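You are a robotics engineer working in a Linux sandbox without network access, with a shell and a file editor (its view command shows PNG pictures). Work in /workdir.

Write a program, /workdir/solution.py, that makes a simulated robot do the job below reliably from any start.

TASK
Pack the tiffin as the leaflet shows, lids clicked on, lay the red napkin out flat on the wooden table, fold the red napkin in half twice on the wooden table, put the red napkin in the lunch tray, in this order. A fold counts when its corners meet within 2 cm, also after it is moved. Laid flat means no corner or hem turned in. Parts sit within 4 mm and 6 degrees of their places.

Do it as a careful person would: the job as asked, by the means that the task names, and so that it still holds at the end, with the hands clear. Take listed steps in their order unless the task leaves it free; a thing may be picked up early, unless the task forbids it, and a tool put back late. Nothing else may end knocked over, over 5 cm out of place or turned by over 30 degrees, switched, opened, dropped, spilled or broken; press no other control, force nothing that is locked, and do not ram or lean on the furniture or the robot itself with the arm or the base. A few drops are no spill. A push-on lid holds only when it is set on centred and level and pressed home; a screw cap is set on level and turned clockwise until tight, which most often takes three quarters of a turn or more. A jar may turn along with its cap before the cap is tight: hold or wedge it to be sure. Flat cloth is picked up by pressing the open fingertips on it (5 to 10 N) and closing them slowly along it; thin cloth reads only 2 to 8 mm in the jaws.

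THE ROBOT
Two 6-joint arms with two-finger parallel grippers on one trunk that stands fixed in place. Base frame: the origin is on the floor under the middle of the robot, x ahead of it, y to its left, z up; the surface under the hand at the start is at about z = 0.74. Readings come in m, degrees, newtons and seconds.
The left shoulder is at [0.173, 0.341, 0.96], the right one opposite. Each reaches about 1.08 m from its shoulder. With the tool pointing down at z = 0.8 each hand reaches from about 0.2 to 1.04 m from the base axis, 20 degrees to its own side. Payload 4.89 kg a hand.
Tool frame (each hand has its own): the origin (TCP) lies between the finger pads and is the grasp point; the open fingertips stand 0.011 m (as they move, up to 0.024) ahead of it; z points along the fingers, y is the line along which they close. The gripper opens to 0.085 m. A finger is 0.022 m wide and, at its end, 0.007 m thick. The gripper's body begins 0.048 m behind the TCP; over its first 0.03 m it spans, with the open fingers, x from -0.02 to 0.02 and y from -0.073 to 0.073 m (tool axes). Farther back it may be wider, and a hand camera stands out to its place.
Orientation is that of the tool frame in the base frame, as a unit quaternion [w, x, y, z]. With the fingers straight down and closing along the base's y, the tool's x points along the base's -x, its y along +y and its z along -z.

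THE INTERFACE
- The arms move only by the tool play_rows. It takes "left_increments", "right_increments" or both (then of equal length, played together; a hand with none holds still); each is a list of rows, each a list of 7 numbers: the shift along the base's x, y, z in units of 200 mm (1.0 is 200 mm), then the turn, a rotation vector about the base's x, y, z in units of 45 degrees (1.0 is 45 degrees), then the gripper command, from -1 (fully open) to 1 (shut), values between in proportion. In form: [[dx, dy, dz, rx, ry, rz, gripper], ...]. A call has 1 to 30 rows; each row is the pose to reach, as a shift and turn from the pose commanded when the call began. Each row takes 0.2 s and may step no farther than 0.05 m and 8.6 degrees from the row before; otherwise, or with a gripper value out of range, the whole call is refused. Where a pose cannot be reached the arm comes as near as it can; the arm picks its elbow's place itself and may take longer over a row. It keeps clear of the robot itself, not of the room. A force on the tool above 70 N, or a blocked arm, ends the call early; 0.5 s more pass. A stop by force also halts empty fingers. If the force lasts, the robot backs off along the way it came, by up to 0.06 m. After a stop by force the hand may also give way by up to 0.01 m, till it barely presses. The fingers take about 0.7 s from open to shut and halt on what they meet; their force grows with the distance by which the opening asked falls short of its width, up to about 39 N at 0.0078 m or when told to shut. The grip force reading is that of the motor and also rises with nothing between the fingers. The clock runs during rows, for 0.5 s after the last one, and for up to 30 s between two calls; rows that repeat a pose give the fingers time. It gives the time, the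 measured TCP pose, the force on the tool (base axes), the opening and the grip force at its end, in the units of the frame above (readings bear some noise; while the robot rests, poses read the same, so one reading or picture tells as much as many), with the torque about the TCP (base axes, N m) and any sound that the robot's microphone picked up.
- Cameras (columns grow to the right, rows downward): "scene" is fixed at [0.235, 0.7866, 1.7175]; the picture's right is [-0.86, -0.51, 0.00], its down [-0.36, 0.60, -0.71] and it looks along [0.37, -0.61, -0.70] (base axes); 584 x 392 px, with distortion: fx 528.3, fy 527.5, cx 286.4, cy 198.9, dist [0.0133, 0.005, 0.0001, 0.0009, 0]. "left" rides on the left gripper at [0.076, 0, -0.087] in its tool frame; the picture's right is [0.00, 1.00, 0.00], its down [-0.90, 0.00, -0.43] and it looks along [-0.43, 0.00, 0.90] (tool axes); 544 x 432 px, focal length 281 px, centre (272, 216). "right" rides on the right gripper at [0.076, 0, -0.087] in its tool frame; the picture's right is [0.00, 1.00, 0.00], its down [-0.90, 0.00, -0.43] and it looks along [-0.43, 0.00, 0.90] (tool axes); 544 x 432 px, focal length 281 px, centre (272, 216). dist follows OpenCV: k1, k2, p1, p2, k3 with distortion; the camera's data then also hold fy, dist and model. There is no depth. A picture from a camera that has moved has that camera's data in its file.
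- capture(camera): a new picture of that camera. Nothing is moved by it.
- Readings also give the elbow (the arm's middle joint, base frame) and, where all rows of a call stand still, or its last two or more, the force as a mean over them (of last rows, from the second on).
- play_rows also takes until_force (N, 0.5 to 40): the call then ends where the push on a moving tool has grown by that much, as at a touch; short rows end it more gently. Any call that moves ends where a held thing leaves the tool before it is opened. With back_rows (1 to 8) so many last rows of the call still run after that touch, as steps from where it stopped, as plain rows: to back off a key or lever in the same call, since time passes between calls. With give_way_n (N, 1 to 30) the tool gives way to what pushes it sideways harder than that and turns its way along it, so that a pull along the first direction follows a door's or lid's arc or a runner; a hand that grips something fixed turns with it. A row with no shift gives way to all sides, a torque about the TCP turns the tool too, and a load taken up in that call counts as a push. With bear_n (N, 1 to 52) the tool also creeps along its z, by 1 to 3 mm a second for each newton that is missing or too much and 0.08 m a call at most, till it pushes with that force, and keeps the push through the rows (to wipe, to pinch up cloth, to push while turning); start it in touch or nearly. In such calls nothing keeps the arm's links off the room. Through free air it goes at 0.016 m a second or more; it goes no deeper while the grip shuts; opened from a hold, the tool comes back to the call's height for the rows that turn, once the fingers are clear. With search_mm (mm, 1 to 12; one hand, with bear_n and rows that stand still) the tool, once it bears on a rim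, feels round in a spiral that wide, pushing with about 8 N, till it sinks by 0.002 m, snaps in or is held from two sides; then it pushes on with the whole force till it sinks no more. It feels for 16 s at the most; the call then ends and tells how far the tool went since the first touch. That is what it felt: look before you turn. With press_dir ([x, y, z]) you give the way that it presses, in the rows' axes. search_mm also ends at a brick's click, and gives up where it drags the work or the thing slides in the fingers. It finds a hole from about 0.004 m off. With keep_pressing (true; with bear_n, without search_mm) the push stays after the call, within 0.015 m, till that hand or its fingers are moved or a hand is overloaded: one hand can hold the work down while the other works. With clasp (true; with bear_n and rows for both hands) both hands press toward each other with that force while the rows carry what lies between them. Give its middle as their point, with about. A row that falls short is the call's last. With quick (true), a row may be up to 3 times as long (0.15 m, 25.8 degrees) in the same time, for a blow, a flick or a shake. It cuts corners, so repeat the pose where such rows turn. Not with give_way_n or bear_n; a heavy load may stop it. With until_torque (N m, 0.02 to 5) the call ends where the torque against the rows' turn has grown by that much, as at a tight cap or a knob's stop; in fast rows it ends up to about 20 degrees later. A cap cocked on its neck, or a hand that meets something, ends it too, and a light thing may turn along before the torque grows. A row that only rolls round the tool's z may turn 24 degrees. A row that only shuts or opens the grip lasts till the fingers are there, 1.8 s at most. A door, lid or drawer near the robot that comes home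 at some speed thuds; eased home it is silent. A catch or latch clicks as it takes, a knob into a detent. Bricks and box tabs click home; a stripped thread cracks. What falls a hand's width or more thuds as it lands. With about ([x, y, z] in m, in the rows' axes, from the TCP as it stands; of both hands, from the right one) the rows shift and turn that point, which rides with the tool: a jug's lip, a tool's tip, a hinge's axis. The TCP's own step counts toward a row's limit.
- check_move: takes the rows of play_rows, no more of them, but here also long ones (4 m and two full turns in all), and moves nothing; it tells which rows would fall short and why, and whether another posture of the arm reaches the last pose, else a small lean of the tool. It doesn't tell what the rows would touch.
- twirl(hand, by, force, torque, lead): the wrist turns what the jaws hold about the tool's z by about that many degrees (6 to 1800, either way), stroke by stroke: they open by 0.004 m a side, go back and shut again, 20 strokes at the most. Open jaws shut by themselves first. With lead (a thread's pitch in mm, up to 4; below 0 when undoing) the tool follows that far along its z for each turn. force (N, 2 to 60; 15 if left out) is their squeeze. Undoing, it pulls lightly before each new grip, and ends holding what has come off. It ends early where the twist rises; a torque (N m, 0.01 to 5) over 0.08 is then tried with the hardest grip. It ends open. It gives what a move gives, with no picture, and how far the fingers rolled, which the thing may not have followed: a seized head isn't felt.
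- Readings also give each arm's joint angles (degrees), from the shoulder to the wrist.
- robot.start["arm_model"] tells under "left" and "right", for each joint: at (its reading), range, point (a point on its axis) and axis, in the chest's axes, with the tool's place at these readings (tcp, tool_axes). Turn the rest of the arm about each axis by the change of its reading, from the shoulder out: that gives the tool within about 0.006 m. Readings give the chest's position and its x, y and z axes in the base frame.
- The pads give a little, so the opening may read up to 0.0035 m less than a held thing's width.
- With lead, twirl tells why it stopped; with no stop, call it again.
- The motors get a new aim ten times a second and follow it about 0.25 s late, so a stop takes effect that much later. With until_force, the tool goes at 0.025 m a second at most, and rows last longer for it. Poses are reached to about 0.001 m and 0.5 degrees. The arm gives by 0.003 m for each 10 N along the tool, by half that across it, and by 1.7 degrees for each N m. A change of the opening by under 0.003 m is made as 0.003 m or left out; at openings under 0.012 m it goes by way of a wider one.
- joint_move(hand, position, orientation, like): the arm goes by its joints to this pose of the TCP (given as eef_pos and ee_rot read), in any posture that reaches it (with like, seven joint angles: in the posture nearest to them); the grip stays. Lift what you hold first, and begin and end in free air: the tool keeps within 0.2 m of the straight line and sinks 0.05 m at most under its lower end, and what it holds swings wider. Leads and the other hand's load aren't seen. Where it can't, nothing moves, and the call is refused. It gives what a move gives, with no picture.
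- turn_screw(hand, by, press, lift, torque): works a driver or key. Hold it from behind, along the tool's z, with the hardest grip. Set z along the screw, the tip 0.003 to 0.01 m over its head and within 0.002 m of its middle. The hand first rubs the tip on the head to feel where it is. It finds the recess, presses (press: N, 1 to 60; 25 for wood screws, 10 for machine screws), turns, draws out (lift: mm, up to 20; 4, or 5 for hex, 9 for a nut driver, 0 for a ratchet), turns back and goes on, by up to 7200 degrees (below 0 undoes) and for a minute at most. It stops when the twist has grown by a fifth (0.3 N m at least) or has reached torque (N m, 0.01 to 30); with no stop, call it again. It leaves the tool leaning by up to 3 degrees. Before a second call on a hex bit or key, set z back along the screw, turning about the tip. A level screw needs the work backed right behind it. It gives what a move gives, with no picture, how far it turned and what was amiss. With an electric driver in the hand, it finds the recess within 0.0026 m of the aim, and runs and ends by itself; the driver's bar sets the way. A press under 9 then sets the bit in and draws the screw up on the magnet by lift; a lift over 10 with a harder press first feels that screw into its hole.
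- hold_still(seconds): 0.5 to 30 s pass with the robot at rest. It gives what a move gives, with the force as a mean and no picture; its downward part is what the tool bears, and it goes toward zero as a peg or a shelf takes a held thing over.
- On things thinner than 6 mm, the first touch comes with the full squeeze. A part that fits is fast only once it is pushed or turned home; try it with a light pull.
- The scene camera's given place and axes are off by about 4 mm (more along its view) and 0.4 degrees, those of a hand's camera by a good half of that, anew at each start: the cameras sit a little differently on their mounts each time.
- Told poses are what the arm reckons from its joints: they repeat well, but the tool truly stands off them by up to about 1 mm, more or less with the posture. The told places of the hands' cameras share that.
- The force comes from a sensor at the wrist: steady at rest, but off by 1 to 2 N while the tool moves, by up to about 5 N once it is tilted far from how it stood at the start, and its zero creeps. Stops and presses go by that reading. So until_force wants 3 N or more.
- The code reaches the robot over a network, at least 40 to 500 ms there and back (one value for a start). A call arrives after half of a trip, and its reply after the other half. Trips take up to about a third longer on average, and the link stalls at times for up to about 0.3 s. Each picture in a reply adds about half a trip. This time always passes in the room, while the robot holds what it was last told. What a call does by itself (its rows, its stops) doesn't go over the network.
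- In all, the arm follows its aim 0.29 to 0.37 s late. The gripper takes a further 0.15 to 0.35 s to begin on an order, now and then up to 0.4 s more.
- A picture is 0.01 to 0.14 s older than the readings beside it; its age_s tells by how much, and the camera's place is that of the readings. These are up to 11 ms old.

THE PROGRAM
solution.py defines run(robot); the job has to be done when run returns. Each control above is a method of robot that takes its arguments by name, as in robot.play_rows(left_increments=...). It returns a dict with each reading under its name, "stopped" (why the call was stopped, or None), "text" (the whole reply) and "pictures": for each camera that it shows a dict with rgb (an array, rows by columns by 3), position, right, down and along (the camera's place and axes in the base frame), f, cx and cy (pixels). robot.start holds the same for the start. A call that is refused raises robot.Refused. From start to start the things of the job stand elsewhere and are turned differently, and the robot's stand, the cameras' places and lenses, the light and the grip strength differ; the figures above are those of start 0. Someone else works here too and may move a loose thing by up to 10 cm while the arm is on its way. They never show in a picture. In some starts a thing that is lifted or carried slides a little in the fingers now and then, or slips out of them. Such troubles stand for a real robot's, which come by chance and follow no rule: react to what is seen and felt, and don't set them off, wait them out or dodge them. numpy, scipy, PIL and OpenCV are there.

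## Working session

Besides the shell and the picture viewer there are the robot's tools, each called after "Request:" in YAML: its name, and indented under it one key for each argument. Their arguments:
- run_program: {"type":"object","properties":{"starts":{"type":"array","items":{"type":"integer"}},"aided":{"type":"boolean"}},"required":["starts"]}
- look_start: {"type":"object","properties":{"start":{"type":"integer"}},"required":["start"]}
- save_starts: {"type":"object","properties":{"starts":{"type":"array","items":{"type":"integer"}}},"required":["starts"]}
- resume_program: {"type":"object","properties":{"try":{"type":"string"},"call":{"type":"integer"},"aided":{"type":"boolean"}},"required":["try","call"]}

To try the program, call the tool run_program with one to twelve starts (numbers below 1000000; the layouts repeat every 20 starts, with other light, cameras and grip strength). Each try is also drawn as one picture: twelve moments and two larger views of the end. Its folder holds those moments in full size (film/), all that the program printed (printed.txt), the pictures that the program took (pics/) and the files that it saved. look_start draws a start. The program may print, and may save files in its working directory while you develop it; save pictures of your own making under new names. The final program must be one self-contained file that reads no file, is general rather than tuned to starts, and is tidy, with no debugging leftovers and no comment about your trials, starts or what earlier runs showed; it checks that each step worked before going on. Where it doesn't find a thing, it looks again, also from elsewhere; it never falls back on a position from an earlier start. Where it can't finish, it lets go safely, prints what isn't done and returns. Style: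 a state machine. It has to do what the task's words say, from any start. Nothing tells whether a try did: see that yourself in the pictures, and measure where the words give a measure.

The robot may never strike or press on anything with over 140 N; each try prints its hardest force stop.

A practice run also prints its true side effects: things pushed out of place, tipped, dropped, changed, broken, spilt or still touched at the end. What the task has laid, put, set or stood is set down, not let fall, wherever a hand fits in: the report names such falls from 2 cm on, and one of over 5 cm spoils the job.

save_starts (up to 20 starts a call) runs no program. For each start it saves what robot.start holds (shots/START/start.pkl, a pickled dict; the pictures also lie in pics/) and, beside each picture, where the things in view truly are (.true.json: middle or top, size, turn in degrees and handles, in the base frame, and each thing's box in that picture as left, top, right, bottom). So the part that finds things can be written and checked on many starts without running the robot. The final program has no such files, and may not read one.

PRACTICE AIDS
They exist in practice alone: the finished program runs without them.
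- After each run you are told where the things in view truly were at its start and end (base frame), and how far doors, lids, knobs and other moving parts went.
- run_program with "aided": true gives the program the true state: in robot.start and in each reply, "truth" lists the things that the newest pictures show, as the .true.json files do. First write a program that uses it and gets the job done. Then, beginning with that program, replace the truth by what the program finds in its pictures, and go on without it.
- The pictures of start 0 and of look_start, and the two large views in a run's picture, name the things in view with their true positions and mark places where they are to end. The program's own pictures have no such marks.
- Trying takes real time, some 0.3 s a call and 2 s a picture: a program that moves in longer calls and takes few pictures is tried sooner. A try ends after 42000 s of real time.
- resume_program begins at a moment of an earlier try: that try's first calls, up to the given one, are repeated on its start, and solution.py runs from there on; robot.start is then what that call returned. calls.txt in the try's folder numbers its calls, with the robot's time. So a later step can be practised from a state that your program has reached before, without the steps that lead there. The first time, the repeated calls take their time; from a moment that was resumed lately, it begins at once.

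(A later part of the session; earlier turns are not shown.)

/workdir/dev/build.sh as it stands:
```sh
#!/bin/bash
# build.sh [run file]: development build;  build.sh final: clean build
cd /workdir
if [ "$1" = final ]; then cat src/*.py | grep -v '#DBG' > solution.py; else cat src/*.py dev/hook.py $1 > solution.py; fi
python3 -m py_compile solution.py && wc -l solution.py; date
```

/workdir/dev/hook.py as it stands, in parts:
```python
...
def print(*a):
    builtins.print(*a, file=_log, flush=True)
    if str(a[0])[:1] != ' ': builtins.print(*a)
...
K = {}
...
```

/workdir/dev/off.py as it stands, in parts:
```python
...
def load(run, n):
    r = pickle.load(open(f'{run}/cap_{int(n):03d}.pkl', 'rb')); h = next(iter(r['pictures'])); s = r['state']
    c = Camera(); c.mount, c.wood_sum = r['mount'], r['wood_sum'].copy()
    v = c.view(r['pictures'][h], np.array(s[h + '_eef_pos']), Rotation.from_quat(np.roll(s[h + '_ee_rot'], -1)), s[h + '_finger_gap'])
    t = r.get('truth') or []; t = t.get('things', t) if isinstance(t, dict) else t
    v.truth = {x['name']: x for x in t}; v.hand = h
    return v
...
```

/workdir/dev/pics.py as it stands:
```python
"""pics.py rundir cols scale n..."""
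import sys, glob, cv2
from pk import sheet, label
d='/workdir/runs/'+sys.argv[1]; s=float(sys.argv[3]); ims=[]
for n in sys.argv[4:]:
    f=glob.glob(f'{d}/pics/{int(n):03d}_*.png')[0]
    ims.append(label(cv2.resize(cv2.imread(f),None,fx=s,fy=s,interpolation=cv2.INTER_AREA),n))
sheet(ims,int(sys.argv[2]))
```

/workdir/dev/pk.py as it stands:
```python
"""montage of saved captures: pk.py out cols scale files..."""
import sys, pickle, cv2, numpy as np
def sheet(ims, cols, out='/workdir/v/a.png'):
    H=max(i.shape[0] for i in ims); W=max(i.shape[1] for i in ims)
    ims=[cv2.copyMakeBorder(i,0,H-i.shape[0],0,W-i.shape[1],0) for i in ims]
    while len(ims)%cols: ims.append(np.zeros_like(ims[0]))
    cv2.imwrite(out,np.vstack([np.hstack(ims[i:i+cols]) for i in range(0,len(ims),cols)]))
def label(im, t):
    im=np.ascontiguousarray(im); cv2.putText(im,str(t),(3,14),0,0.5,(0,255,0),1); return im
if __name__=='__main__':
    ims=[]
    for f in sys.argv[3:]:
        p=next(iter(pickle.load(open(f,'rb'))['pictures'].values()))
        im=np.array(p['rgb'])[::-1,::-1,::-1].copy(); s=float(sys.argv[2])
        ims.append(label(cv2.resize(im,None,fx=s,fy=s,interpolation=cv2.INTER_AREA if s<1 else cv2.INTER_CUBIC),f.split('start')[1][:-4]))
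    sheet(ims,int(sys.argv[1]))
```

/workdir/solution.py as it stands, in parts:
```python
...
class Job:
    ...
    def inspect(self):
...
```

View /workdir/v/a.png

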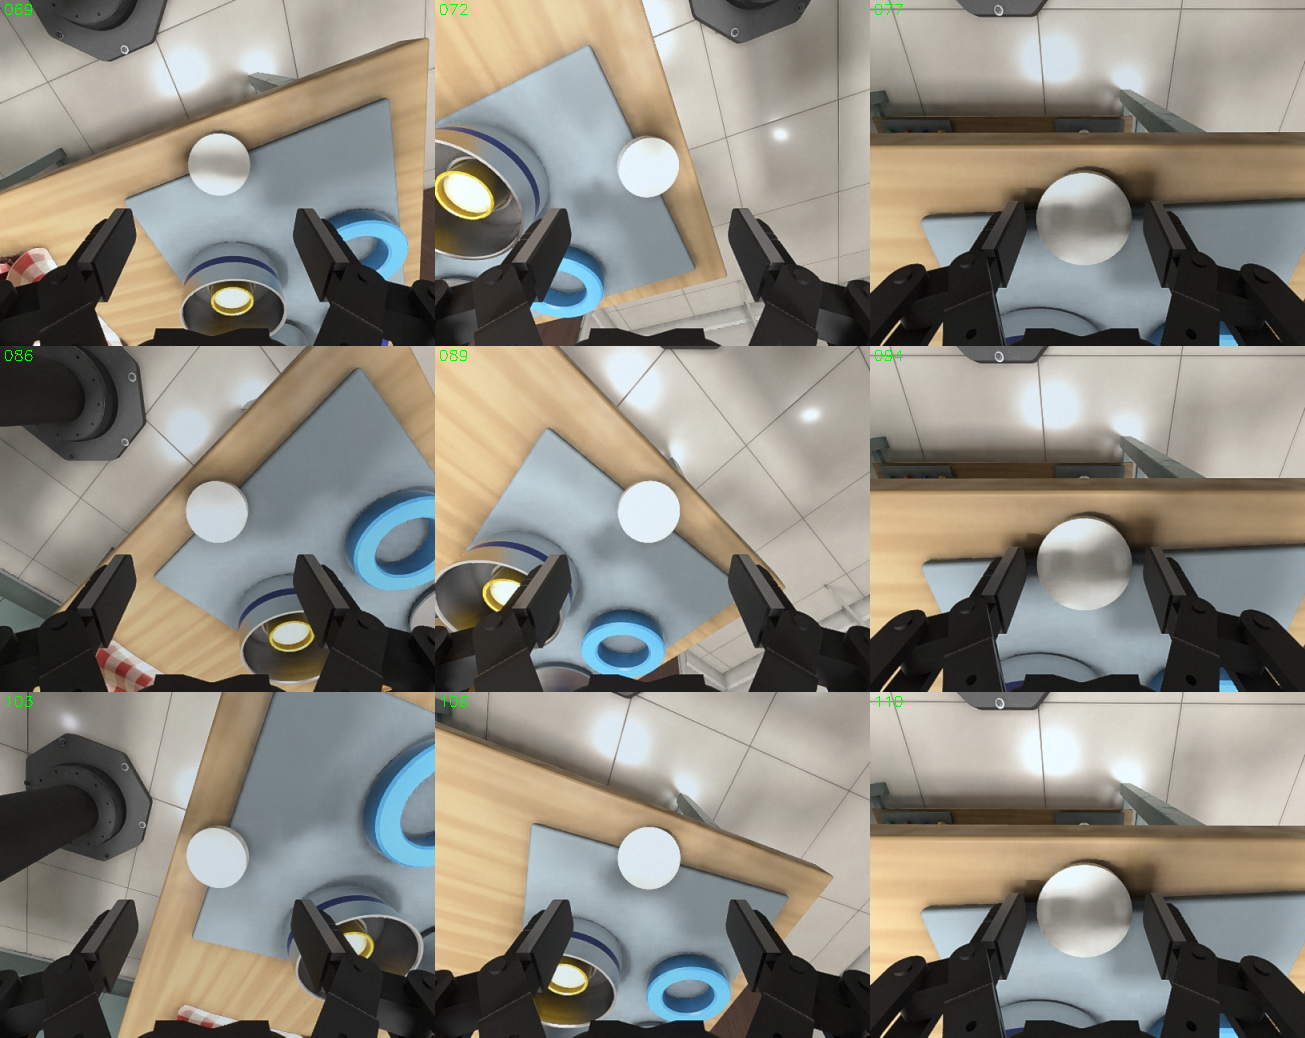

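```bash
cd /workdir/dev && ls ../runs/087_start239/pics | grep png | tr '\n' ' ' | cut -c1-900; echo; sed -n 95,135p ../runs/087_start239/calls.txt | tr '\n' ';'; cat x.py; echo ----; cat drop.py; grep -n "DBG" ../src/*.py
```

```text
000_left.png 000_right.png 000_scene.png 003_left.png 006_left.png 008_left.png 011_left.png 014_left.png 016_left.png 019_left.png 021_left.png 024_left.png 028_left.png 033_left.png 037_left.png 043_left.png 046_left.png 047_left.png 049_left.png 052_left.png 057_left.png 069_left.png 071_left.png 076_left.png 081_left.png 085_left.png 091_left.png 093_left.png 094_left.png 103_left.png 105_left.png 110_left.png 115_left.png 118_left.png 123_left.png 125_left.png 126_left.png 129_left.png 131_left.png 135_left.png 143_left.png 145_left.png 147_left.png 149_left.png 152_left.png 154_left.png 157_left.png 159_left.png 162_left.png 164_left.png 167_left.png 169_left.png 172_left.png 175_left.png 178_left.png 180_left.png 182_left.png 184_left.png 187_left.png 189_left.png 192_left.png 194_left.png 197_left.png 199_left.png 201_left.png 204_left.png 207_left.png 209_left.png 212_left.png 2

95 164.9 s capture;96 167.5 s play_rows;97 169.1 s play_rows;98 171.7 s play_rows;99 171.9 s capture;100 175.2 s play_rows;101 175.4 s capture;102 176.0 s capture;103 179.1 s play_rows;104 179.3 s capture;105 182.9 s play_rows;106 183.1 s capture;107 187.9 s play_rows;108 190.9 s play_rows;109 191.1 s capture;110 193.6 s play_rows;111 195.2 s play_rows;112 197.7 s play_rows;113 198.7 s play_rows;114 200.7 s play_rows;115 202.1 s play_rows;116 202.3 s capture;117 205.7 s play_rows;118 205.9 s capture;119 209.7 s play_rows;120 209.9 s capture;121 212.0 s play_rows;122 212.2 s capture;123 221.5 s play_rows;124 221.6 s capture;125 223.9 s play_rows;126 224.1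 s capture;127 236.2 s play_rows;128 236.3 s capture;129 246.1 s play_rows;130 246.3 s capture;131 257.3 s play_rows;132 257.5 s capture;133 266.4 s play_rows;134 266.5 s capture;135 277.6 s play_rows;def setup(i):
    K.update(peek2=1, seed=1, limit=dict(FIND_TRAY=0, TURN_UPRIGHT=3, STAND_TIN=4), until=1)
----

import random
RND = random.SystemRandom()
_drops = collections.Counter()
_carry = Tiffin.carry
def carry(self, point, rot=None):
    part, rig = self.held, self.rig
    pose = self.carrying(at(point, self.top() + part.height + 0.01))
    far = length((pose.pos - rig.pos(LEFT))[:2])
    if rot is None and far > 0.05 and _drops[part] < K['drops'].get(part.name, 0) and length((point - self.seat(TIN))[:2]) < 0.11 and (part not in COVERS or RND.random() < 0.6):
        _drops[part] += 1
        rig.move({LEFT: rig.aims[LEFT].at_height(pose.pos[2])}, 0.02)
        n = int(np.ceil(far / 0.02)); k = RND.randint(max(0, n - 5), max(0, n - 2)); gap = GRASPS[part].release
        rows = [rig._row(LEFT, pose, (i + 1) / n) for i in range(n)]
        for r in rows[k:]: r[6] = 1 - 2 * gap / OPEN
        rig.readings = rig.robot.play_rows(left_increments=rows + [rows[-1]] * 3); rig.aims[LEFT] = rig.here(LEFT).opened(gap)
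        rig.grip([LEFT], GRASPS[part].squeeze)
        _truth.pop(_N[part.name][0], None); rig.look(LEFT); _tr(rig.robot.capture(camera='scene')); t = _truth.get(_N[part.name][0])
        print(' DROP', part.name, f'{k}/{n}', t and ((np.array(t['centre']) - at(self.seat(TIN), BOARD)) * 1000).round(), t and t['tilt'], 'call', _calls[0])
    _carry(self, point, rot)
Tiffin.carry = carry
def setup(i):
    K.update(peek2=1, limit=dict(FIND_TRAY=0, TURN_UPRIGHT=7, STAND_TIN=9), until=1, drops={'mayo tub': 4})
../src/c_rims.py:107:    print('  oblong', round(length(along) * 1000, 1), round(length(across) * 1000, 1), centre * 1000, heading(along), _truth.get('mini mayo tub'))  #DBG
../src/d_rig.py:48:        keep(self, hand, reply)  #DBG
../src/d_rig.py:63:                print(' PEEK choice', choice)  #DBG
../src/d_rig.py:83:            played(self, goals, options)  #DBG
../src/e_tiffin.py:141:        report(self.rig, 'measure', part, disc, share)  #DBG
../src/e_tiffin.py:171:        report(self.rig, f'mount {mount * 1000}', CUTLET_TIN, disc, agreement(views, CUTLET_TIN, disc))  #DBG
../src/e_tiffin.py:180:        report(self.rig, f'follow {(found.centre - disc.centre) * 1000}', part, found, share)  #DBG
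../src/e_tiffin.py:285:        report(self.rig, f'hold {slip * 1000}', part, found, share)  #DBG
../src/e_tiffin.py:347:            print('   short', round((rig.pos(LEFT)[2] - pose.pos[2]) * 1000, 1), rests)  #DBG
../src/e_tiffin.py:350:                print('SEARCHED', part.name, (rig.pos(LEFT) - pose.pos) * 1000)  #DBG
../src/e_tiffin.py:407:            peek2(self, f'regrip {leans}', part)  #DBG
../src/e_tiffin.py:411:            peek2(self, 'rolled', part)  #DBG
../src/e_tiffin.py:414:        peek2(self, 'left', part)  #DBG
../src/f_sheet.py:130:    print('  likeness', round(float(np.nan_to_num(likeness).max()), 2), (np.array(np.unravel_index(np.nan_to_num(likeness).argmax(), likeness.shape)) - slack) * 1.2)  #DBG
../src/h_napkin.py:64:                print('  tray', self.tray * 1000, 'lane', self.lane, 'edge', self.edge)  #DBG
../src/h_napkin.py:76:                seen(self)  #DBG
../src/h_napkin.py:107:        peek(self, 'press', poses)  #DBG
../src/h_napkin.py:109:        peek(self, 'pinch', poses)  #DBG
../src/h_napkin.py:114:        peek(self, 'down', poses)  #DBG
../src/h_napkin.py:116:        peek(self, 'released', poses)  #DBG
../src/h_napkin.py:127:        peek(self, 'pulled', [])  #DBG
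../src/h_napkin.py:162:        if drawn: print(' PEEK drawn', round((self.sheet.corners[:2, 0].mean() - drawn) * 1000, 1))  #DBG
../src/h_napkin.py:181:            if stop == way[2]: peek(self, 'under', points)  #DBG
../src/h_napkin.py:183:        peek(self, 'shut', points)  #DBG
../src/h_napkin.py:190:            if way == 0.032: peek(self, 'off', points)  #DBG
../src/h_napkin.py:211:        peek(self, 'land', starts)  #DBG
../src/h_napkin.py:268:            if ahead == 0.03: peek(self, 'lift3', starts)  #DBG
../src/h_napkin.py:274:            print(' PEEK trayshift', shift * 1000)  #DBG
../src/h_napkin.py:290:        if self.sheet: seen(self)  #DBG
../src/z_run.py:174:    state = begin(job, robot)  #DBG
../src/z_run.py:181:        if stop_here(job, state, visits[step]): return  #DBG
```

```bash
cd /workdir/dev && python3 pics.py 087_start239 3 0.8 129 131 135 143 145 147 149 152 154
```

```text
(no output)
```

View /workdir/v/a.png

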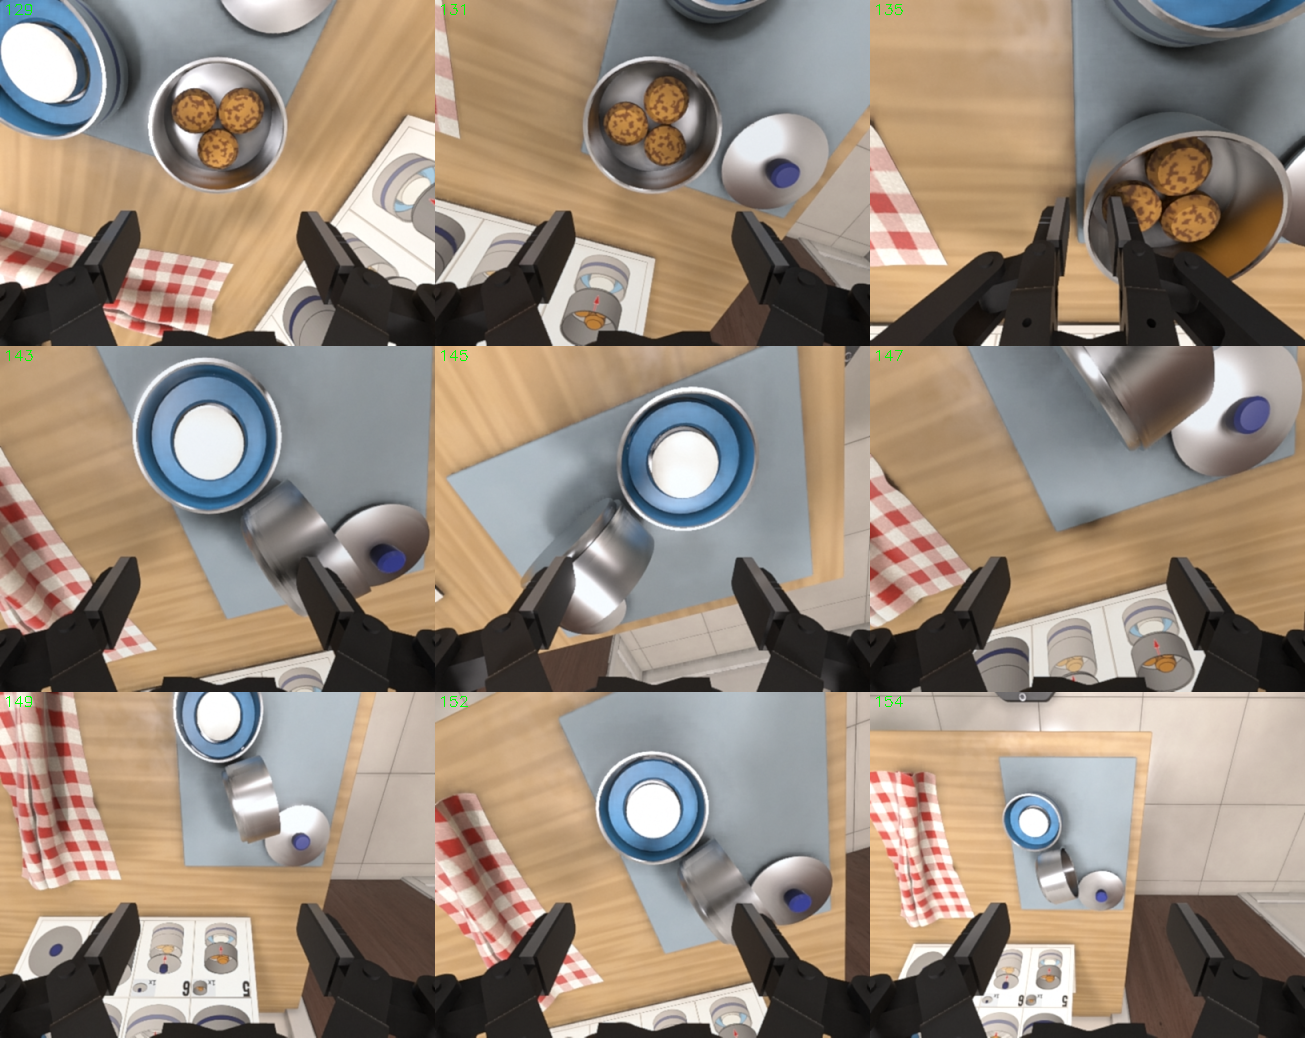

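```bash
cd /workdir && for d in $(ls -dv runs/*); do if ! grep -qs " DROP" $d/log.txt; then s=$(grep -hs "slipped\|not in the fingers" $d/printed.txt | sed 's/.*: the //' | tr '\n' ';'); [ -n "$s" ] && echo "$d $s" | cut -c1-200; fi; done; cat > dev/x.py <<'E'
def setup(i):
    K.update(limit=dict(FIND_TRAY=0, PUT_PART=3, STAND_TIN=2))
E
dev/build.sh dev/x.py
```

```text
runs/022_start28 mayo tub slipped out of the fingers;
runs/023_start0 cutlet tin slipped out of the fingers;
runs/024_start24 tub lid has slipped;tub lid has slipped;tub lid has slipped;
runs/024_start31 cutlet tin has slipped;
runs/024_start32 cutlet tin has slipped;
runs/024_start39 cutlet tin has slipped;
runs/045_start2 fold_twice the napkin is not in the fingers;
runs/045_start4 fold_once the napkin is not in the fingers;
runs/048_start7 fold_once the napkin is not in the fingers;
runs/050_start4 fold_once the napkin is not in the fingers;
runs/057_start2 put_in_tray the napkin is not in the fingers;
runs/058_start0 put the napkin is not in the fingers;put the napkin is not in the fingers;
runs/058_start3 put the napkin is not in the fingers;put the napkin is not in the fingers;put the napkin is not in the fingers;
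runs/058_start4 put the napkin is not in the fingers;put the napkin is not in the fingers;
runs/058_start7 put the napkin is not in the fingers;put the napkin is not in the fingers;put the napkin is not in the fingers;
runs/058_start9 put the napkin is not in the fingers;put the napkin is not in the fingers;
runs/058_start10 put the napkin is not in the fingers;
runs/061_start1 fold_twice the napkin is not in the fingers;
runs/063_start10 napkin is not in the fingers;napkin is not in the fingers;
runs/063_start32 tiffin lid slipped out of the fingers;
runs/063_start37 napkin is not in the fingers;
runs/069_start10 mayo tub slipped out of the fingers;mayo tub slipped out of the fingers;
runs/069_start13 cutlet tin has slipped;
runs/069_start19 cutlet tin has slipped;cutlet tin has slipped;cutlet tin has slipped;
runs/073_start210 cutlet tin has slipped;
runs/074_start210 cutlet tin has slipped;tiffin lid slipped out of the fingers;
runs/075_start52 mayo tub slipped out of the fingers;
runs/077_start218 mayo tub slipped out of the fingers;
runs/077_start221 mayo tub slipped out of the fingers;
runs/081_start0 mayo tub slipped out of the fingers;
runs/087_start231 mayo tub slipped out of the fingers;
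runs/087_start239 cutlet tin slipped out of the fingers;
1898 solution.py
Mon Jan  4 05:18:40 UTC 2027
```

Request:
run_program:
  starts: [231,239]
  aided: true

```text
start 231: the program ran to its end; ended at 131 s after 74 calls; force stops 0; side effects: none; picture: runs/088_start231/film.png
truly, at the start (base frame, m): bottom tiffin tin middle [0.577, 0.217, 0.771], turned -87.0 degrees; mini mayo tub middle [0.472, 0.372, 0.762], turned -89.0 degrees; cooling ring middle [0.575, 0.349, 0.758], turned -87.0 degrees; cutlet tin middle [0.715, 0.224, 0.773], turned -87.0 degrees; white tub lid middle [0.438, 0.252, 0.754], turned 176.0 degrees; tiffin lid middle [0.708, 0.354, 0.765], turned -87.0 degrees; red napkin middle [0.634, -0.043, 0.754], its own corners [[0.801, 0.041, 0.741], [0.794, -0.138, 0.744], [0.469, -0.128, 0.741], [0.473, 0.037, 0.742]], 40% lying open; wooden table top [0.793, -0.045, 0.74], turned -90.0 degrees; lunch tray top [0.591, -0.373, 0.744], turned -90.0 degrees; lunch tray middle [0.591, -0.373, 0.749], turned -90.0 degrees; tiffin board middle [0.604, 0.282, 0.744], turned -87.0 degrees
truly, at the end (base frame, m): bottom tiffin tin middle [0.577, 0.217, 0.771], turned -87.0 degrees; mini mayo tub middle [0.577, 0.216, 0.766], turned -89.0 degrees; cooling ring middle [0.575, 0.349, 0.758], turned -87.0 degrees; cutlet tin middle [0.715, 0.224, 0.773], turned -87.0 degrees; white tub lid middle [0.438, 0.252, 0.754], turned 176.0 degrees; tiffin lid middle [0.708, 0.354, 0.765], turned -87.0 degrees; red napkin middle [0.634, -0.043, 0.754], its own corners [[0.801, 0.041, 0.741], [0.794, -0.138, 0.744], [0.469, -0.128, 0.741], [0.473, 0.037, 0.742]], 40% lying open; wooden table top [0.793, -0.045, 0.74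], turned -90.0 degrees; lunch tray top [0.591, -0.373, 0.744], turned -90.0 degrees; tiffin board middle [0.604, 0.282, 0.744], turned -87.0 degrees; lunch tray middle [0.591, -0.373, 0.749], turned -90.0 degrees
While putting a part in the tiffin: the tub lid is not between the fingers
While putting a part in the tiffin: the tub lid is not between the fingers
While putting a part in the tiffin: the tub lid is not between the fingers
STOPPED STAND_TIN

start 239: the program ran to its end; ended at 263 s after 147 calls; force stops 0; side effects: none; picture: runs/088_start239/film.png
truly, at the start (base frame, m): bottom tiffin tin middle [0.576, 0.169, 0.771], turned -90.0 degrees; mini mayo tub middle [0.449, 0.321, 0.762], turned 167.0 degrees; cooling ring middle [0.581, 0.301, 0.758], turned -90.0 degrees; cutlet tin middle [0.714, 0.169, 0.773], turned -90.0 degrees; white tub lid middle [0.444, 0.11, 0.752], turned -18.0 degrees; tiffin lid middle [0.714, 0.299, 0.765], turned -90.0 degrees; red napkin middle [0.634, -0.093, 0.754], its own corners [[0.801, -0.009, 0.741], [0.794, -0.189, 0.744], [0.469, -0.178, 0.741], [0.473, -0.013, 0.742]], 40% lying open; wooden table top [0.792, -0.095, 0.74], turned -90.0 degrees; lunch tray top [0.591, -0.423, 0.744], turned -90.0 degrees; lunch tray middle [0.591, -0.423, 0.749], turned -90.0 degrees; tiffin board middle [0.606, 0.233, 0.744], turned -90.0 degrees
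truly, at the end (base frame, m): bottom tiffin tin middle [0.576, 0.169, 0.771], turned -90.0 degrees; cutlet tin middle [0.576, 0.169, 0.812], turned -90.0 degrees; tiffin lid middle [0.576, 0.169, 0.847], turned -90.0 degrees; red napkin middle [0.634, -0.093, 0.754], its own corners [[0.801, -0.009, 0.741], [0.794, -0.189, 0.744], [0.469, -0.178, 0.741], [0.473, -0.013, 0.742]], 40% lying open; wooden table top [0.792, -0.095, 0.74], turned -90.0 degrees; lunch tray top [0.591, -0.423, 0.744], turned -90.0 degrees; tiffin board middle [0.606, 0.233, 0.744], turned -90.0 degrees; lunch tray middle [0.591, -0.423, 0.749], turned -90.0 degrees; tiffin leaflet middle [0.981, 0.025, 0.873], turned -90.0 degrees
STOPPED FIND_TRAY
```

```bash
cd /workdir && grep -n -B12 -A1 "not between" runs/088_start231/log.txt | cut -c1-220 | head -60; grep -n "slipp\|left the" runs/088_start2*/log.txt; for r in 022_start28 023_start0 063_start32 069_start10 074_start210 075_start52 081_start0; do echo == $r; grep -B6 "slipped out" runs/$r/log.txt | cut -c1-210; done
```

```text
55- STATE FIND_PART 1 66.5 call 37
56-      t=70.5 l p=[0.4349, 0.2495, 0.8431] e=[-0.4  0.1 -0.1] F=[0.1, 0.1, 0.1] g=0.0853/0.1    
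57-  pic 16 left
58-      t=74.1 l p=[0.4348, 0.2492, 0.8431] e=[-0.5 -0.2 -0.1] F=[0.4, 0.2, 0.4] g=0.0853/0.1    
59-  pic 17 left
60-  measure tub lid [435.5 252.5 760. ] tilt 17.8 share 0.93 ERR [-0.9  0.5  1.1] truetilt 18
61- STATE PUT_PART 1 74.1 call 41
62-      t=76.4 l p=[0.4348, 0.2528, 0.838] e=[-0.7  0.3 -0. ] F=[0.2, -0.1, 0.7] g=0.0663/0.0    
63-      t=77.5 l p=[0.435, 0.2527, 0.8171] e=[-0.5  0.2 -0.2] F=[-0.2, 0.3, 0.4] g=0.0663/0.2    
64-      t=80.4 l p=[0.435, 0.2526, 0.7719] e=[-0.5  0.1 -0.4] F=[-0.1, 0.4, 0.3] g=0.0663/0.0 {'until_force': 4.0}   
65-  pic 18 left
66-  follow [-2.1 -0.1 -0.7] tub lid [433.4 252.4 759.3] tilt 0.1 share 0.32 ERR [-4.6  0.4  0.1] truetilt 18
67:While putting a part in the tiffin: the tub lid is not between the fingers
68-      t=82.7 l p=[0.4346, 0.2527, 0.8218] e=[-0.4  0.1 -0.1] F=[0.0, 0.4, 0.1] g=0.0663/0.0    
--
76- STATE FIND_PART 1 89.3 call 51
77-      t=93.6 l p=[0.4351, 0.253, 0.843] e=[-0.4  0.5 -0. ] F=[0.3, 0.4, 0.1] g=0.0853/0.1    
78-  pic 21 left
79-      t=97.2 l p=[0.4351, 0.2531, 0.8429] e=[-0.4  0.6 -0.1] F=[0.1, 0.2, 0.6] g=0.0853/0.1    
80-  pic 22 left
81-  measure tub lid [435.6 252.5 760.3] tilt 18.2 share 0.92 ERR [-0.8  0.6  1.4] truetilt 18
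82- STATE PUT_PART 1 97.2 call 55
83-      t=100.8 l p=[0.4352, 0.253, 0.8375] e=[-0.4  0.5 -0.5] F=[-0.4, 0.2, 0.6] g=0.0663/0.2    
84-      t=102.0 l p=[0.4351, 0.253, 0.8169] e=[-0.5  0.5 -0.4] F=[-0.2, 0.2, 0.2] g=0.0663/0.0    
85-      t=104.9 l p=[0.4352, 0.2529, 0.7721] e=[-0.4  0.4 -0.2] F=[-0.1, 0.4, 0.0] g=0.0663/0.1 {'until_force': 4.0}   
86-  pic 23 left
87-  follow [-2.3 -0.4 -0.2] tub lid [433.3 252.  759.8] tilt 0.1 share 0.33 ERR [-4.7  0.   0.6] truetilt 18
88:While putting a part in the tiffin: the tub lid is not between the fingers
89-      t=107.1 l p=[0.4349, 0.2534, 0.8219] e=[-0.3  0.5 -0.2] F=[-0.4, 0.3, 0.0] g=0.0663/0.0    
--
97- STATE FIND_PART 1 114.1 call 65
98-      t=118.3 l p=[0.435, 0.2527, 0.8425] e=[-0.6  0.2 -0.5] F=[0.1, -0.1, -0.2] g=0.0853/0.0    
99-  pic 26 left
100-      t=121.9 l p=[0.4352, 0.2528, 0.8427] e=[-0.4  0.3 -0.3] F=[-0.1, 0.0, 0.2] g=0.0853/0.1    
101-  pic 27 left
102-  measure tub lid [435.6 252.7 760.4] tilt 18.0 share 0.82 ERR [-0.8  0.7  1.5] truetilt 18
103- STATE PUT_PART 1 121.9 call 69
104-      t=124.7 l p=[0.4353, 0.2527, 0.8379] e=[-0.3  0.  -0.1] F=[-0.4, -0.1, 0.3] g=0.0663/0.0    
105-      t=125.9 l p=[0.4353, 0.2526, 0.817] e=[-0.3 -0.1 -0.3] F=[0.1, 0.4, 0.7] g=0.0663/0.1    
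106-      t=128.8 l p=[0.4351, 0.2529, 0.7725] e=[-0.5  0.2  0.2] F=[0.2, 0.2, 0.2] g=0.0663/0.1 {'until_force': 4.0}   
107-  pic 28 left
108-  follow [-2.6 -0.8 -0.2] tub lid [433.  251.8 759.8] tilt 0.1 share 0.32 ERR [-5.  -0.2  0.6] truetilt 18
109:While putting a part in the tiffin: the tub lid is not between the fingers
110-      t=131.2 l p=[0.4346, 0.2533, 0.8223] e=[-0.5  0.4 -0.2] F=[-0.1, 0.4, -0.2] g=0.0663/0.0    
== 022_start28
      t=43.2 l p=[0.4744, 0.3065, 0.779] e=[-0.   0.1  0.2] F=[0.4, -0.1, -1.3] g=0.0439/20.4    
      t=45.0 l p=[0.4747, 0.3066, 0.8455] e=[0.3 0.2 0. ] F=[0.3, -0.1, -2.4] g=0.0439/20.6    
      t=48.4 l p=[0.6256, 0.1689, 0.8454] e=[-0.   0.  -0.1] F=[-0.2, 0.6, -0.6] g=0.0379/0.1    row 11 (left hand): the held thing left the tool; the commanded pose is no 
      t=49.8 l p=[0.6258, 0.169, 0.8457] e=[0.2 0.1 0.2] F=[-0.2, 0.6, -0.4] g=0.0379/0.1    
  pic 11 left
  hold [ 4.2 -2.8 -8.2] unmoved 0.00 mayo tub [629.9 166.2 830.1] tilt 16.2 share 0.15 ERR [ 0.  -2.8 50.7] truetilt 0
pack the tiffin: the mayo tub slipped out of the fingers
== 023_start0
      t=147.3 l p=[0.8147, 0.2185, 0.8041] e=[ 0.4 -0.1  0.1] F=[-0.9, 0.3, 0.5] g=0.0038/35.4    
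      t=148.7 l p=[0.8146, 0.2184, 0.8663] e=[ 0.3 -0.2 -0. ] F=[-0.5, 0.2, -0.8] g=0.0/30.0    row 4 (left hand): the held thing left the tool; the commanded pose is now 
      t=149.6 l p=[0.8147, 0.2184, 0.8663] e=[ 0.4 -0.2 -0. ] F=[-0.3, 0.2, -0.8] g=0.0/30.6    
      t=152.1 l p=[0.6759, 0.3239, 0.8664] e=[-0.   0.3  0.1] F=[-0.2, 0.2, -0.2] g=0.0/30.7    
  pic 37 left
  hold [-8.8 10.1 -0.1] unmoved 0.03 cutlet tin [666.8 384.5 860. ] tilt 24.4 share 0.03 ERR [-157.5  115.8   64.2] truetilt 0
pack the tiffin: the cutlet tin slipped out of the fingers
== 063_start32
  pic 44 left
  follow [ 0.3 -0.2 -0.1] tiffin lid [764.1 449.5 756.4] tilt 0.2 share 0.98 ERR [0.  0.5 0.4] truetilt 0
      t=216.6 l p=[0.7635, 0.4498, 0.7911] e=[-0.3  0.  -0. ] F=[-0.7, -0.3, 0.1] g=0.0259/23.7    
      t=218.2 l p=[0.7634, 0.4497, 0.8894] e=[-0.4 -0.1 -0.8] F=[-0.3, -0.4, -0.6] g=0.0151/0.1    row 5 (left hand): the held thing left the tool; the commanded pose is now 
      t=219.2 l p=[0.7637, 0.4497, 0.89] e=[-0.1 -0.1 -0.2] F=[-0.4, -0.5, -0.6] g=0.0/19.0    
      t=221.3 l p=[0.6263, 0.4246, 0.8903] e=[0.  0.1 0.1] F=[0.0, -0.5, -0.2] g=0.0/19.6    
While putting a part in the tiffin: the tiffin lid slipped out of the fingers
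== 069_start10
  pic 16 left
  follow [-0.4 -0.4 -0.6] mayo tub [583.3 360.2 775.4] tilt 0.2 share 0.98 ERR [-1.7 -0.8 -0.6] truetilt 0
      t=110.8 l p=[0.5839, 0.3601, 0.7836] e=[ 0.2 -0.5  0.4] F=[-0.1, 0.1, 0.6] g=0.044/18.3    
      t=112.6 l p=[0.5839, 0.3603, 0.8442] e=[ 0.2 -0.3  0.6] F=[-0.7, 0.0, -1.2] g=0.044/18.2    
      t=114.5 l p=[0.6626, 0.289, 0.8442] e=[-16.3  14.8   0.6] F=[0.1, 0.5, 0.0] g=0.0396/0.0    row 6 (left hand): the held thing left the tool; the commanded pose is now 
      t=115.9 l p=[0.6784, 0.2739, 0.8438] e=[-0.5 -0.3  0.2] F=[-0.8, -0.2, -0.2] g=0.0396/0.0    
While putting a part in the tiffin: the mayo tub slipped out of the fingers
--
  pic 21 left
  follow [-0.2 -0.9 -1.2] mayo tub [595.4 335.6 772.3] tilt 0.3 share 0.48 ERR [-1.6 -1.4 -3.7] truetilt 180
      t=145.1 l p=[0.596, 0.3369, 0.7811] e=[0.5 0.4 0.4] F=[-0.3, -0.3, 0.7] g=0.044/18.6    
      t=146.9 l p=[0.5954, 0.3368, 0.8437] e=[-0.1  0.3  0.1] F=[-0.7, 0.0, -0.5] g=0.0436/17.9    
      t=148.9 l p=[0.6787, 0.2757, 0.8438] e=[-0.2  1.2  0.2] F=[0.3, 0.3, -0.1] g=0.0396/0.2    row 6 (left hand): the held thing left the tool; the commanded pose is now 
      t=150.1 l p=[0.6793, 0.2747, 0.8437] e=[0.4 0.2 0.1] F=[-0.2, 0.2, -0.5] g=0.0396/0.0    
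While putting a part in the tiffin: the mayo tub slipped out of the fingers
== 074_start210
  pic 56 left
  follow [ 0.3  0.1 -0.6] tiffin lid [812.5 404.2 755.9] tilt 0.3 share 0.93 ERR [ 0.5  0.2 -0.1] truetilt 0
      t=328.0 l p=[0.8115, 0.4047, 0.791] e=[-0.7  0.6 -0.1] F=[0.6, 0.4, 0.0] g=0.026/31.9    
      t=329.8 l p=[0.8112, 0.4048, 0.8903] e=[-1.   0.7  0.2] F=[-0.2, 0.7, -0.2] g=0.0148/0.1    row 5 (left hand): the held thing left the tool; the commanded pose is now 
      t=330.9 l p=[0.8125, 0.4042, 0.8901] e=[ 0.3  0.1 -0. ] F=[0.1, 1.0, -1.1] g=0.0/26.9    
      t=333.3 l p=[0.6731, 0.3744, 0.8899] e=[ 0.3  0.  -0.2] F=[0.7, 1.4, 0.4] g=0.0/26.9    
While putting a part in the tiffin: the tiffin lid slipped out of the fingers
== 075_start52
  pic 14 left
  follow [-0.4 -0.5  1. ] mayo tub [544.3 402.4 774.7] tilt 0.5 share 1.00 ERR [-0.6 -0.5 -1.3] truetilt 0
      t=74.6 l p=[0.5442, 0.4035, 0.7818] e=[-0.5  0.6  0.9] F=[0.3, 0.7, 0.6] g=0.0441/17.3    
      t=76.1 l p=[0.5439, 0.4031, 0.8449] e=[-0.8  0.2  0.8] F=[0.0, 0.5, -0.6] g=0.0441/17.5    
      t=78.0 l p=[0.6248, 0.3194, 0.8447] e=[-1.1  0.1  0.6] F=[0.0, 0.5, 0.2] g=0.0384/0.0    row 6 (left hand): the held thing left the tool; the commanded pose is now 
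      t=79.0 l p=[0.626, 0.3188, 0.8444] e=[ 0.1 -0.5  0.3] F=[0.3, 0.6, 0.1] g=0.0388/0.0    
While putting a part in the tiffin: the mayo tub slipped out of the fingers
== 081_start0
      t=94.1 l p=[0.692, 0.2577, 0.8006] e=[ 0.3 -0.6 -0.1] F=[-0.1, -0.7, -0.8] g=0.0518/0.0 {'until_force': 4.0}   
      t=96.0 l p=[0.692, 0.2577, 0.8007] e=[ 0.3 -0.6  0. ] F=[0.1, -0.5, -0.3] g=0.0442/19.6    
      t=97.4 l p=[0.6918, 0.2578, 0.8474] e=[ 0.1 -0.5 -0.1] F=[-0.2, 0.4, -1.1] g=0.0442/20.1    
      t=100.3 l p=[0.5829, 0.3882, 0.8481] e=[ 0.  -0.2  0.6] F=[-0.6, -0.4, -1.4] g=0.0442/19.2    
      t=102.4 l p=[0.5896, 0.3875, 0.8474] e=[ 0.3  0.3 -0.1] F=[-0.1, 0.1, -0.4] g=0.0378/0.1    row 7 (left hand): the held thing left the tool; the commanded pose is now 
      t=103.3 l p=[0.5896, 0.3876, 0.8474] e=[ 0.3  0.4 -0.1] F=[-0.3, -0.1, -0.6] g=0.0387/0.0    
While turning a fallen part upright: the mayo tub slipped out of the fingers
```

```bash
cd /workdir && grep -h " DROP" runs/*/log.txt | grep -v mayo | sort | cut -c1-100; grep -l " DROP cutlet\| DROP tiffin" runs/*/log.txt | tr '\n' ' '; python3 - <<'E'
import json,glob
f=sorted(glob.glob('/workdir/shots/0/pics/*.true.json'))
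for x in f:
    t=json.load(open(x)); t=t.get('things',t) if isinstance(t,dict) else t
    for y in t:
        if 'napkin' not in y['name']: print({k:v for k,v in y.items() if k!='box'})
    break
E
```

```text
 DROP cooling ring 2/7 [ 7. 77. 36.] 40 call 79
 DROP cooling ring 4/7 [ 4. 59. 51.] 22 call 100
 DROP cooling ring 5/7 [-0. -2. 14.] 0 call 94
 DROP cutlet tin 0/5 [59. 86. 30.] 6 call 146
 DROP cutlet tin 5/7 [66. 78. 30.] 7 call 123
 DROP tiffin lid 2/6 [ 25. 126.  20.] 149 call 240
 DROP tub lid 0/5 [-80. -20.   7.] 0 call 101
 DROP tub lid 2/4 [-101.   58.    7.] 0 call 89
 DROP tub lid 2/4 [-99.  47.   7.] 0 call 149
 DROP tub lid 2/5 [-22.  16.  46.] 160 call 81
 DROP tub lid 2/6 [-108.   -7.    7.] 180 call 236
 DROP tub lid 2/7 [-111.   -9.    7.] 180 call 57
 DROP tub lid 3/5 [-36.  -4.  30.] 91 call 106
 DROP tub lid 3/6 [-21.  13.  46.] 17 call 113
 DROP tub lid 3/6 [-25.  27.  30.] 97 call 89
 DROP tub lid 3/6 [-49.  -3.  53.] 180 call 91
 DROP tub lid 3/6 [-92.  -6.   7.] 180 call 70
 DROP tub lid 3/7 [-90.  22.   7.] 180 call 289
 DROP tub lid 3/8 [-101.   -9.    7.] 0 call 57
 DROP tub lid 3/8 [-105.   -3.    7.] 0 call 125
 DROP tub lid 3/8 [-90. -23.   7.] 0 call 77
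 DROP tub lid 4/6 [-33.  11.  38.] 106 call 93
 DROP tub lid 4/8 [-89.  18.   7.] 0 call 124
 DROP tub lid 4/8 [-99.  25.   7.] 0 call 69
 DROP tub lid 5/7 [-34.   3.  30.] 90 call 109
 DROP tub lid 5/9 [-87.  58.   7.] 180 call 159
 DROP tub lid 6/8 [-85.  47.   7.] 0 call 57
 DROP tub lid 6/9 [-73.  55.   7.] 180 call 57
runs/076_start4/log.txt {'name': 'bottom tiffin tin', 'centre': [0.676, 0.269, 0.771], 'size': [0.104, 0.104, 0.046], 'yaw': -90.0, 'tilt': 0, 'foot_top_z': [0.748, 0.794]}
{'name': 'mini mayo tub', 'centre': [0.575, 0.343, 0.762], 'size': [0.044, 0.044, 0.028], 'yaw': 104.0, 'tilt': 0, 'foot_top_z': [0.748, 0.776]}
{'name': 'cooling ring', 'centre': [0.681, 0.401, 0.758], 'size': [0.094, 0.094, 0.021], 'yaw': -90.0, 'tilt': 0, 'foot_top_z': [0.748, 0.769]}
{'name': 'cutlet tin', 'centre': [0.814, 0.269, 0.773], 'size': [0.104, 0.104, 0.05], 'yaw': -90.0, 'tilt': 0, 'foot_top_z': [0.748, 0.798]}
{'name': 'white tub lid', 'centre': [0.556, 0.26, 0.755], 'size': [0.052, 0.052, 0.014], 'yaw': -48.0, 'tilt': 0, 'foot_top_z': [0.748, 0.761]}
{'name': 'tiffin lid', 'centre': [0.814, 0.399, 0.765], 'size': [0.104, 0.104, 0.034], 'yaw': -90.0, 'tilt': 0, 'foot_top_z': [0.748, 0.782]}
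{'name': 'wooden table', 'top': [0.892, 0.005, 0.74], 'size': [0.94, 0.773], 'yaw': -90.0}
{'name': 'lunch tray', 'top': [0.665, -0.324, 0.744], 'size': [0.237, 0.262], 'yaw': -89.0}
{'name': 'lunch tray', 'centre': [0.665, -0.324, 0.749], 'size': [0.245, 0.27, 0.018], 'yaw': -89.0, 'tilt': 0, 'foot_top_z': [0.74, 0.758]}
```

```bash
cd /workdir/dev && cat ed.py && cp -r ../src src_087 && cp ../runs/087_start230/solution.py solution_087.py && python3 - <<'E'
from ed import *
import inspect
print(inspect.signature(sub))
E
sed -n 125,150p ../src/e_tiffin.py; sed -n 250,275p ../src/e_tiffin.py
```

```text
def sub(f, a, b):
    f = '/workdir/src/' + f + '.py' if '/' not in f else f
    s = open(f).read(); assert s.count(a) == 1, (f, a, s.count(a)); open(f, 'w').write(s.replace(a, b))
def between(f, a, b, new):
    f = '/workdir/src/' + f + '.py' if '/' not in f else f
    s = open(f).read(); i = s.index(a); j = s.index(b, i); open(f, 'w').write(s[:i] + new + s[j:])
(f, a, b)

    def find(self, part, yaws):
        for guess in self.guesses(part):
            found = self.close_views(part, guess, yaws)
            if found:
                return found
        raise Trouble(f'the {part.name} is not to be seen')

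    def measure(self, part):
        """The part's pose from two sides."""
        views, discs = self.find(part, self.sides[0])
        guess = Disc.of(np.mean([disc.numbers() for disc in discs], 0))
        disc, share = close_fit(views, self.looks(part, guess.centre), guess)
        overturned = part in (TUB, TUB_LID) and looks_hollow(views, part, disc) != (part is TUB)
        if overturned and part is TUB and share < 0.7:
            disc, share = close_fit(views, OVERTURNED_TUB, disc)
        report(self.rig, 'measure', part, disc, share)  #DBG
        if share < 0.45:
            self.places[part] = discs[-1]
            raise Trouble(f'the pictures of the {part.name} do not agree')
        if depth_inside(self.board, disc.centre) > 0.008 and abs(disc.centre[2] - part.height - BOARD) < 0.002:
            disc = Disc(at(disc.centre, BOARD + part.height), UP)
        elif np.radians(disc.tilt) * 2 * part.radius < 0.6 * (BOARD - TABLE):
            disc.axis = UP
        disc.fallen = 2 * overturned
        self.places[part] = disc

    def close_on(self, part):
        for rows in (3, 1):
            self.rig.grip([LEFT], GRASPS[part].squeeze, rows)
            if self.jaws_hold(part):
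                self.held = part
                return
        self.rig.grip([LEFT], GRASPS[part].entry)
        raise Trouble(f'the jaws did not close on the {part.name}')

    def pick(self, part):
        rig, grasp, disc = self.rig, GRASPS[part], self.places[part]
        pose = self.grasp_pose(part)
        rig.travel({LEFT: pose.shifted(disc.axis * (grasp.depth + grasp.top + 0.035))}, self.top() + 0.04, step=0.03)
        touched = rig.feel({LEFT: pose}, step=0.005)
        shift = 0 * UP if disc.fallen else self.follow(rig.look(LEFT), part, disc)
        if shift is None or length(shift) > 0.003 or (touched and length(rig.pos(LEFT) - pose.pos) > 0.004):
            raise Trouble(f'the {part.name} is not between the fingers')
        if touched:
            rig.play({LEFT: rig.here(LEFT).shifted(0.003 * disc.axis)})
        self.close_on(part)
        self.offset = rig.rot(LEFT).inv().apply(disc.centre - rig.pos(LEFT))
        self.offset[1] = np.sign(self.offset[1]) * grasp.side

    def in_hand(self):
        """Where the held part should be, by the way it was gripped."""
```

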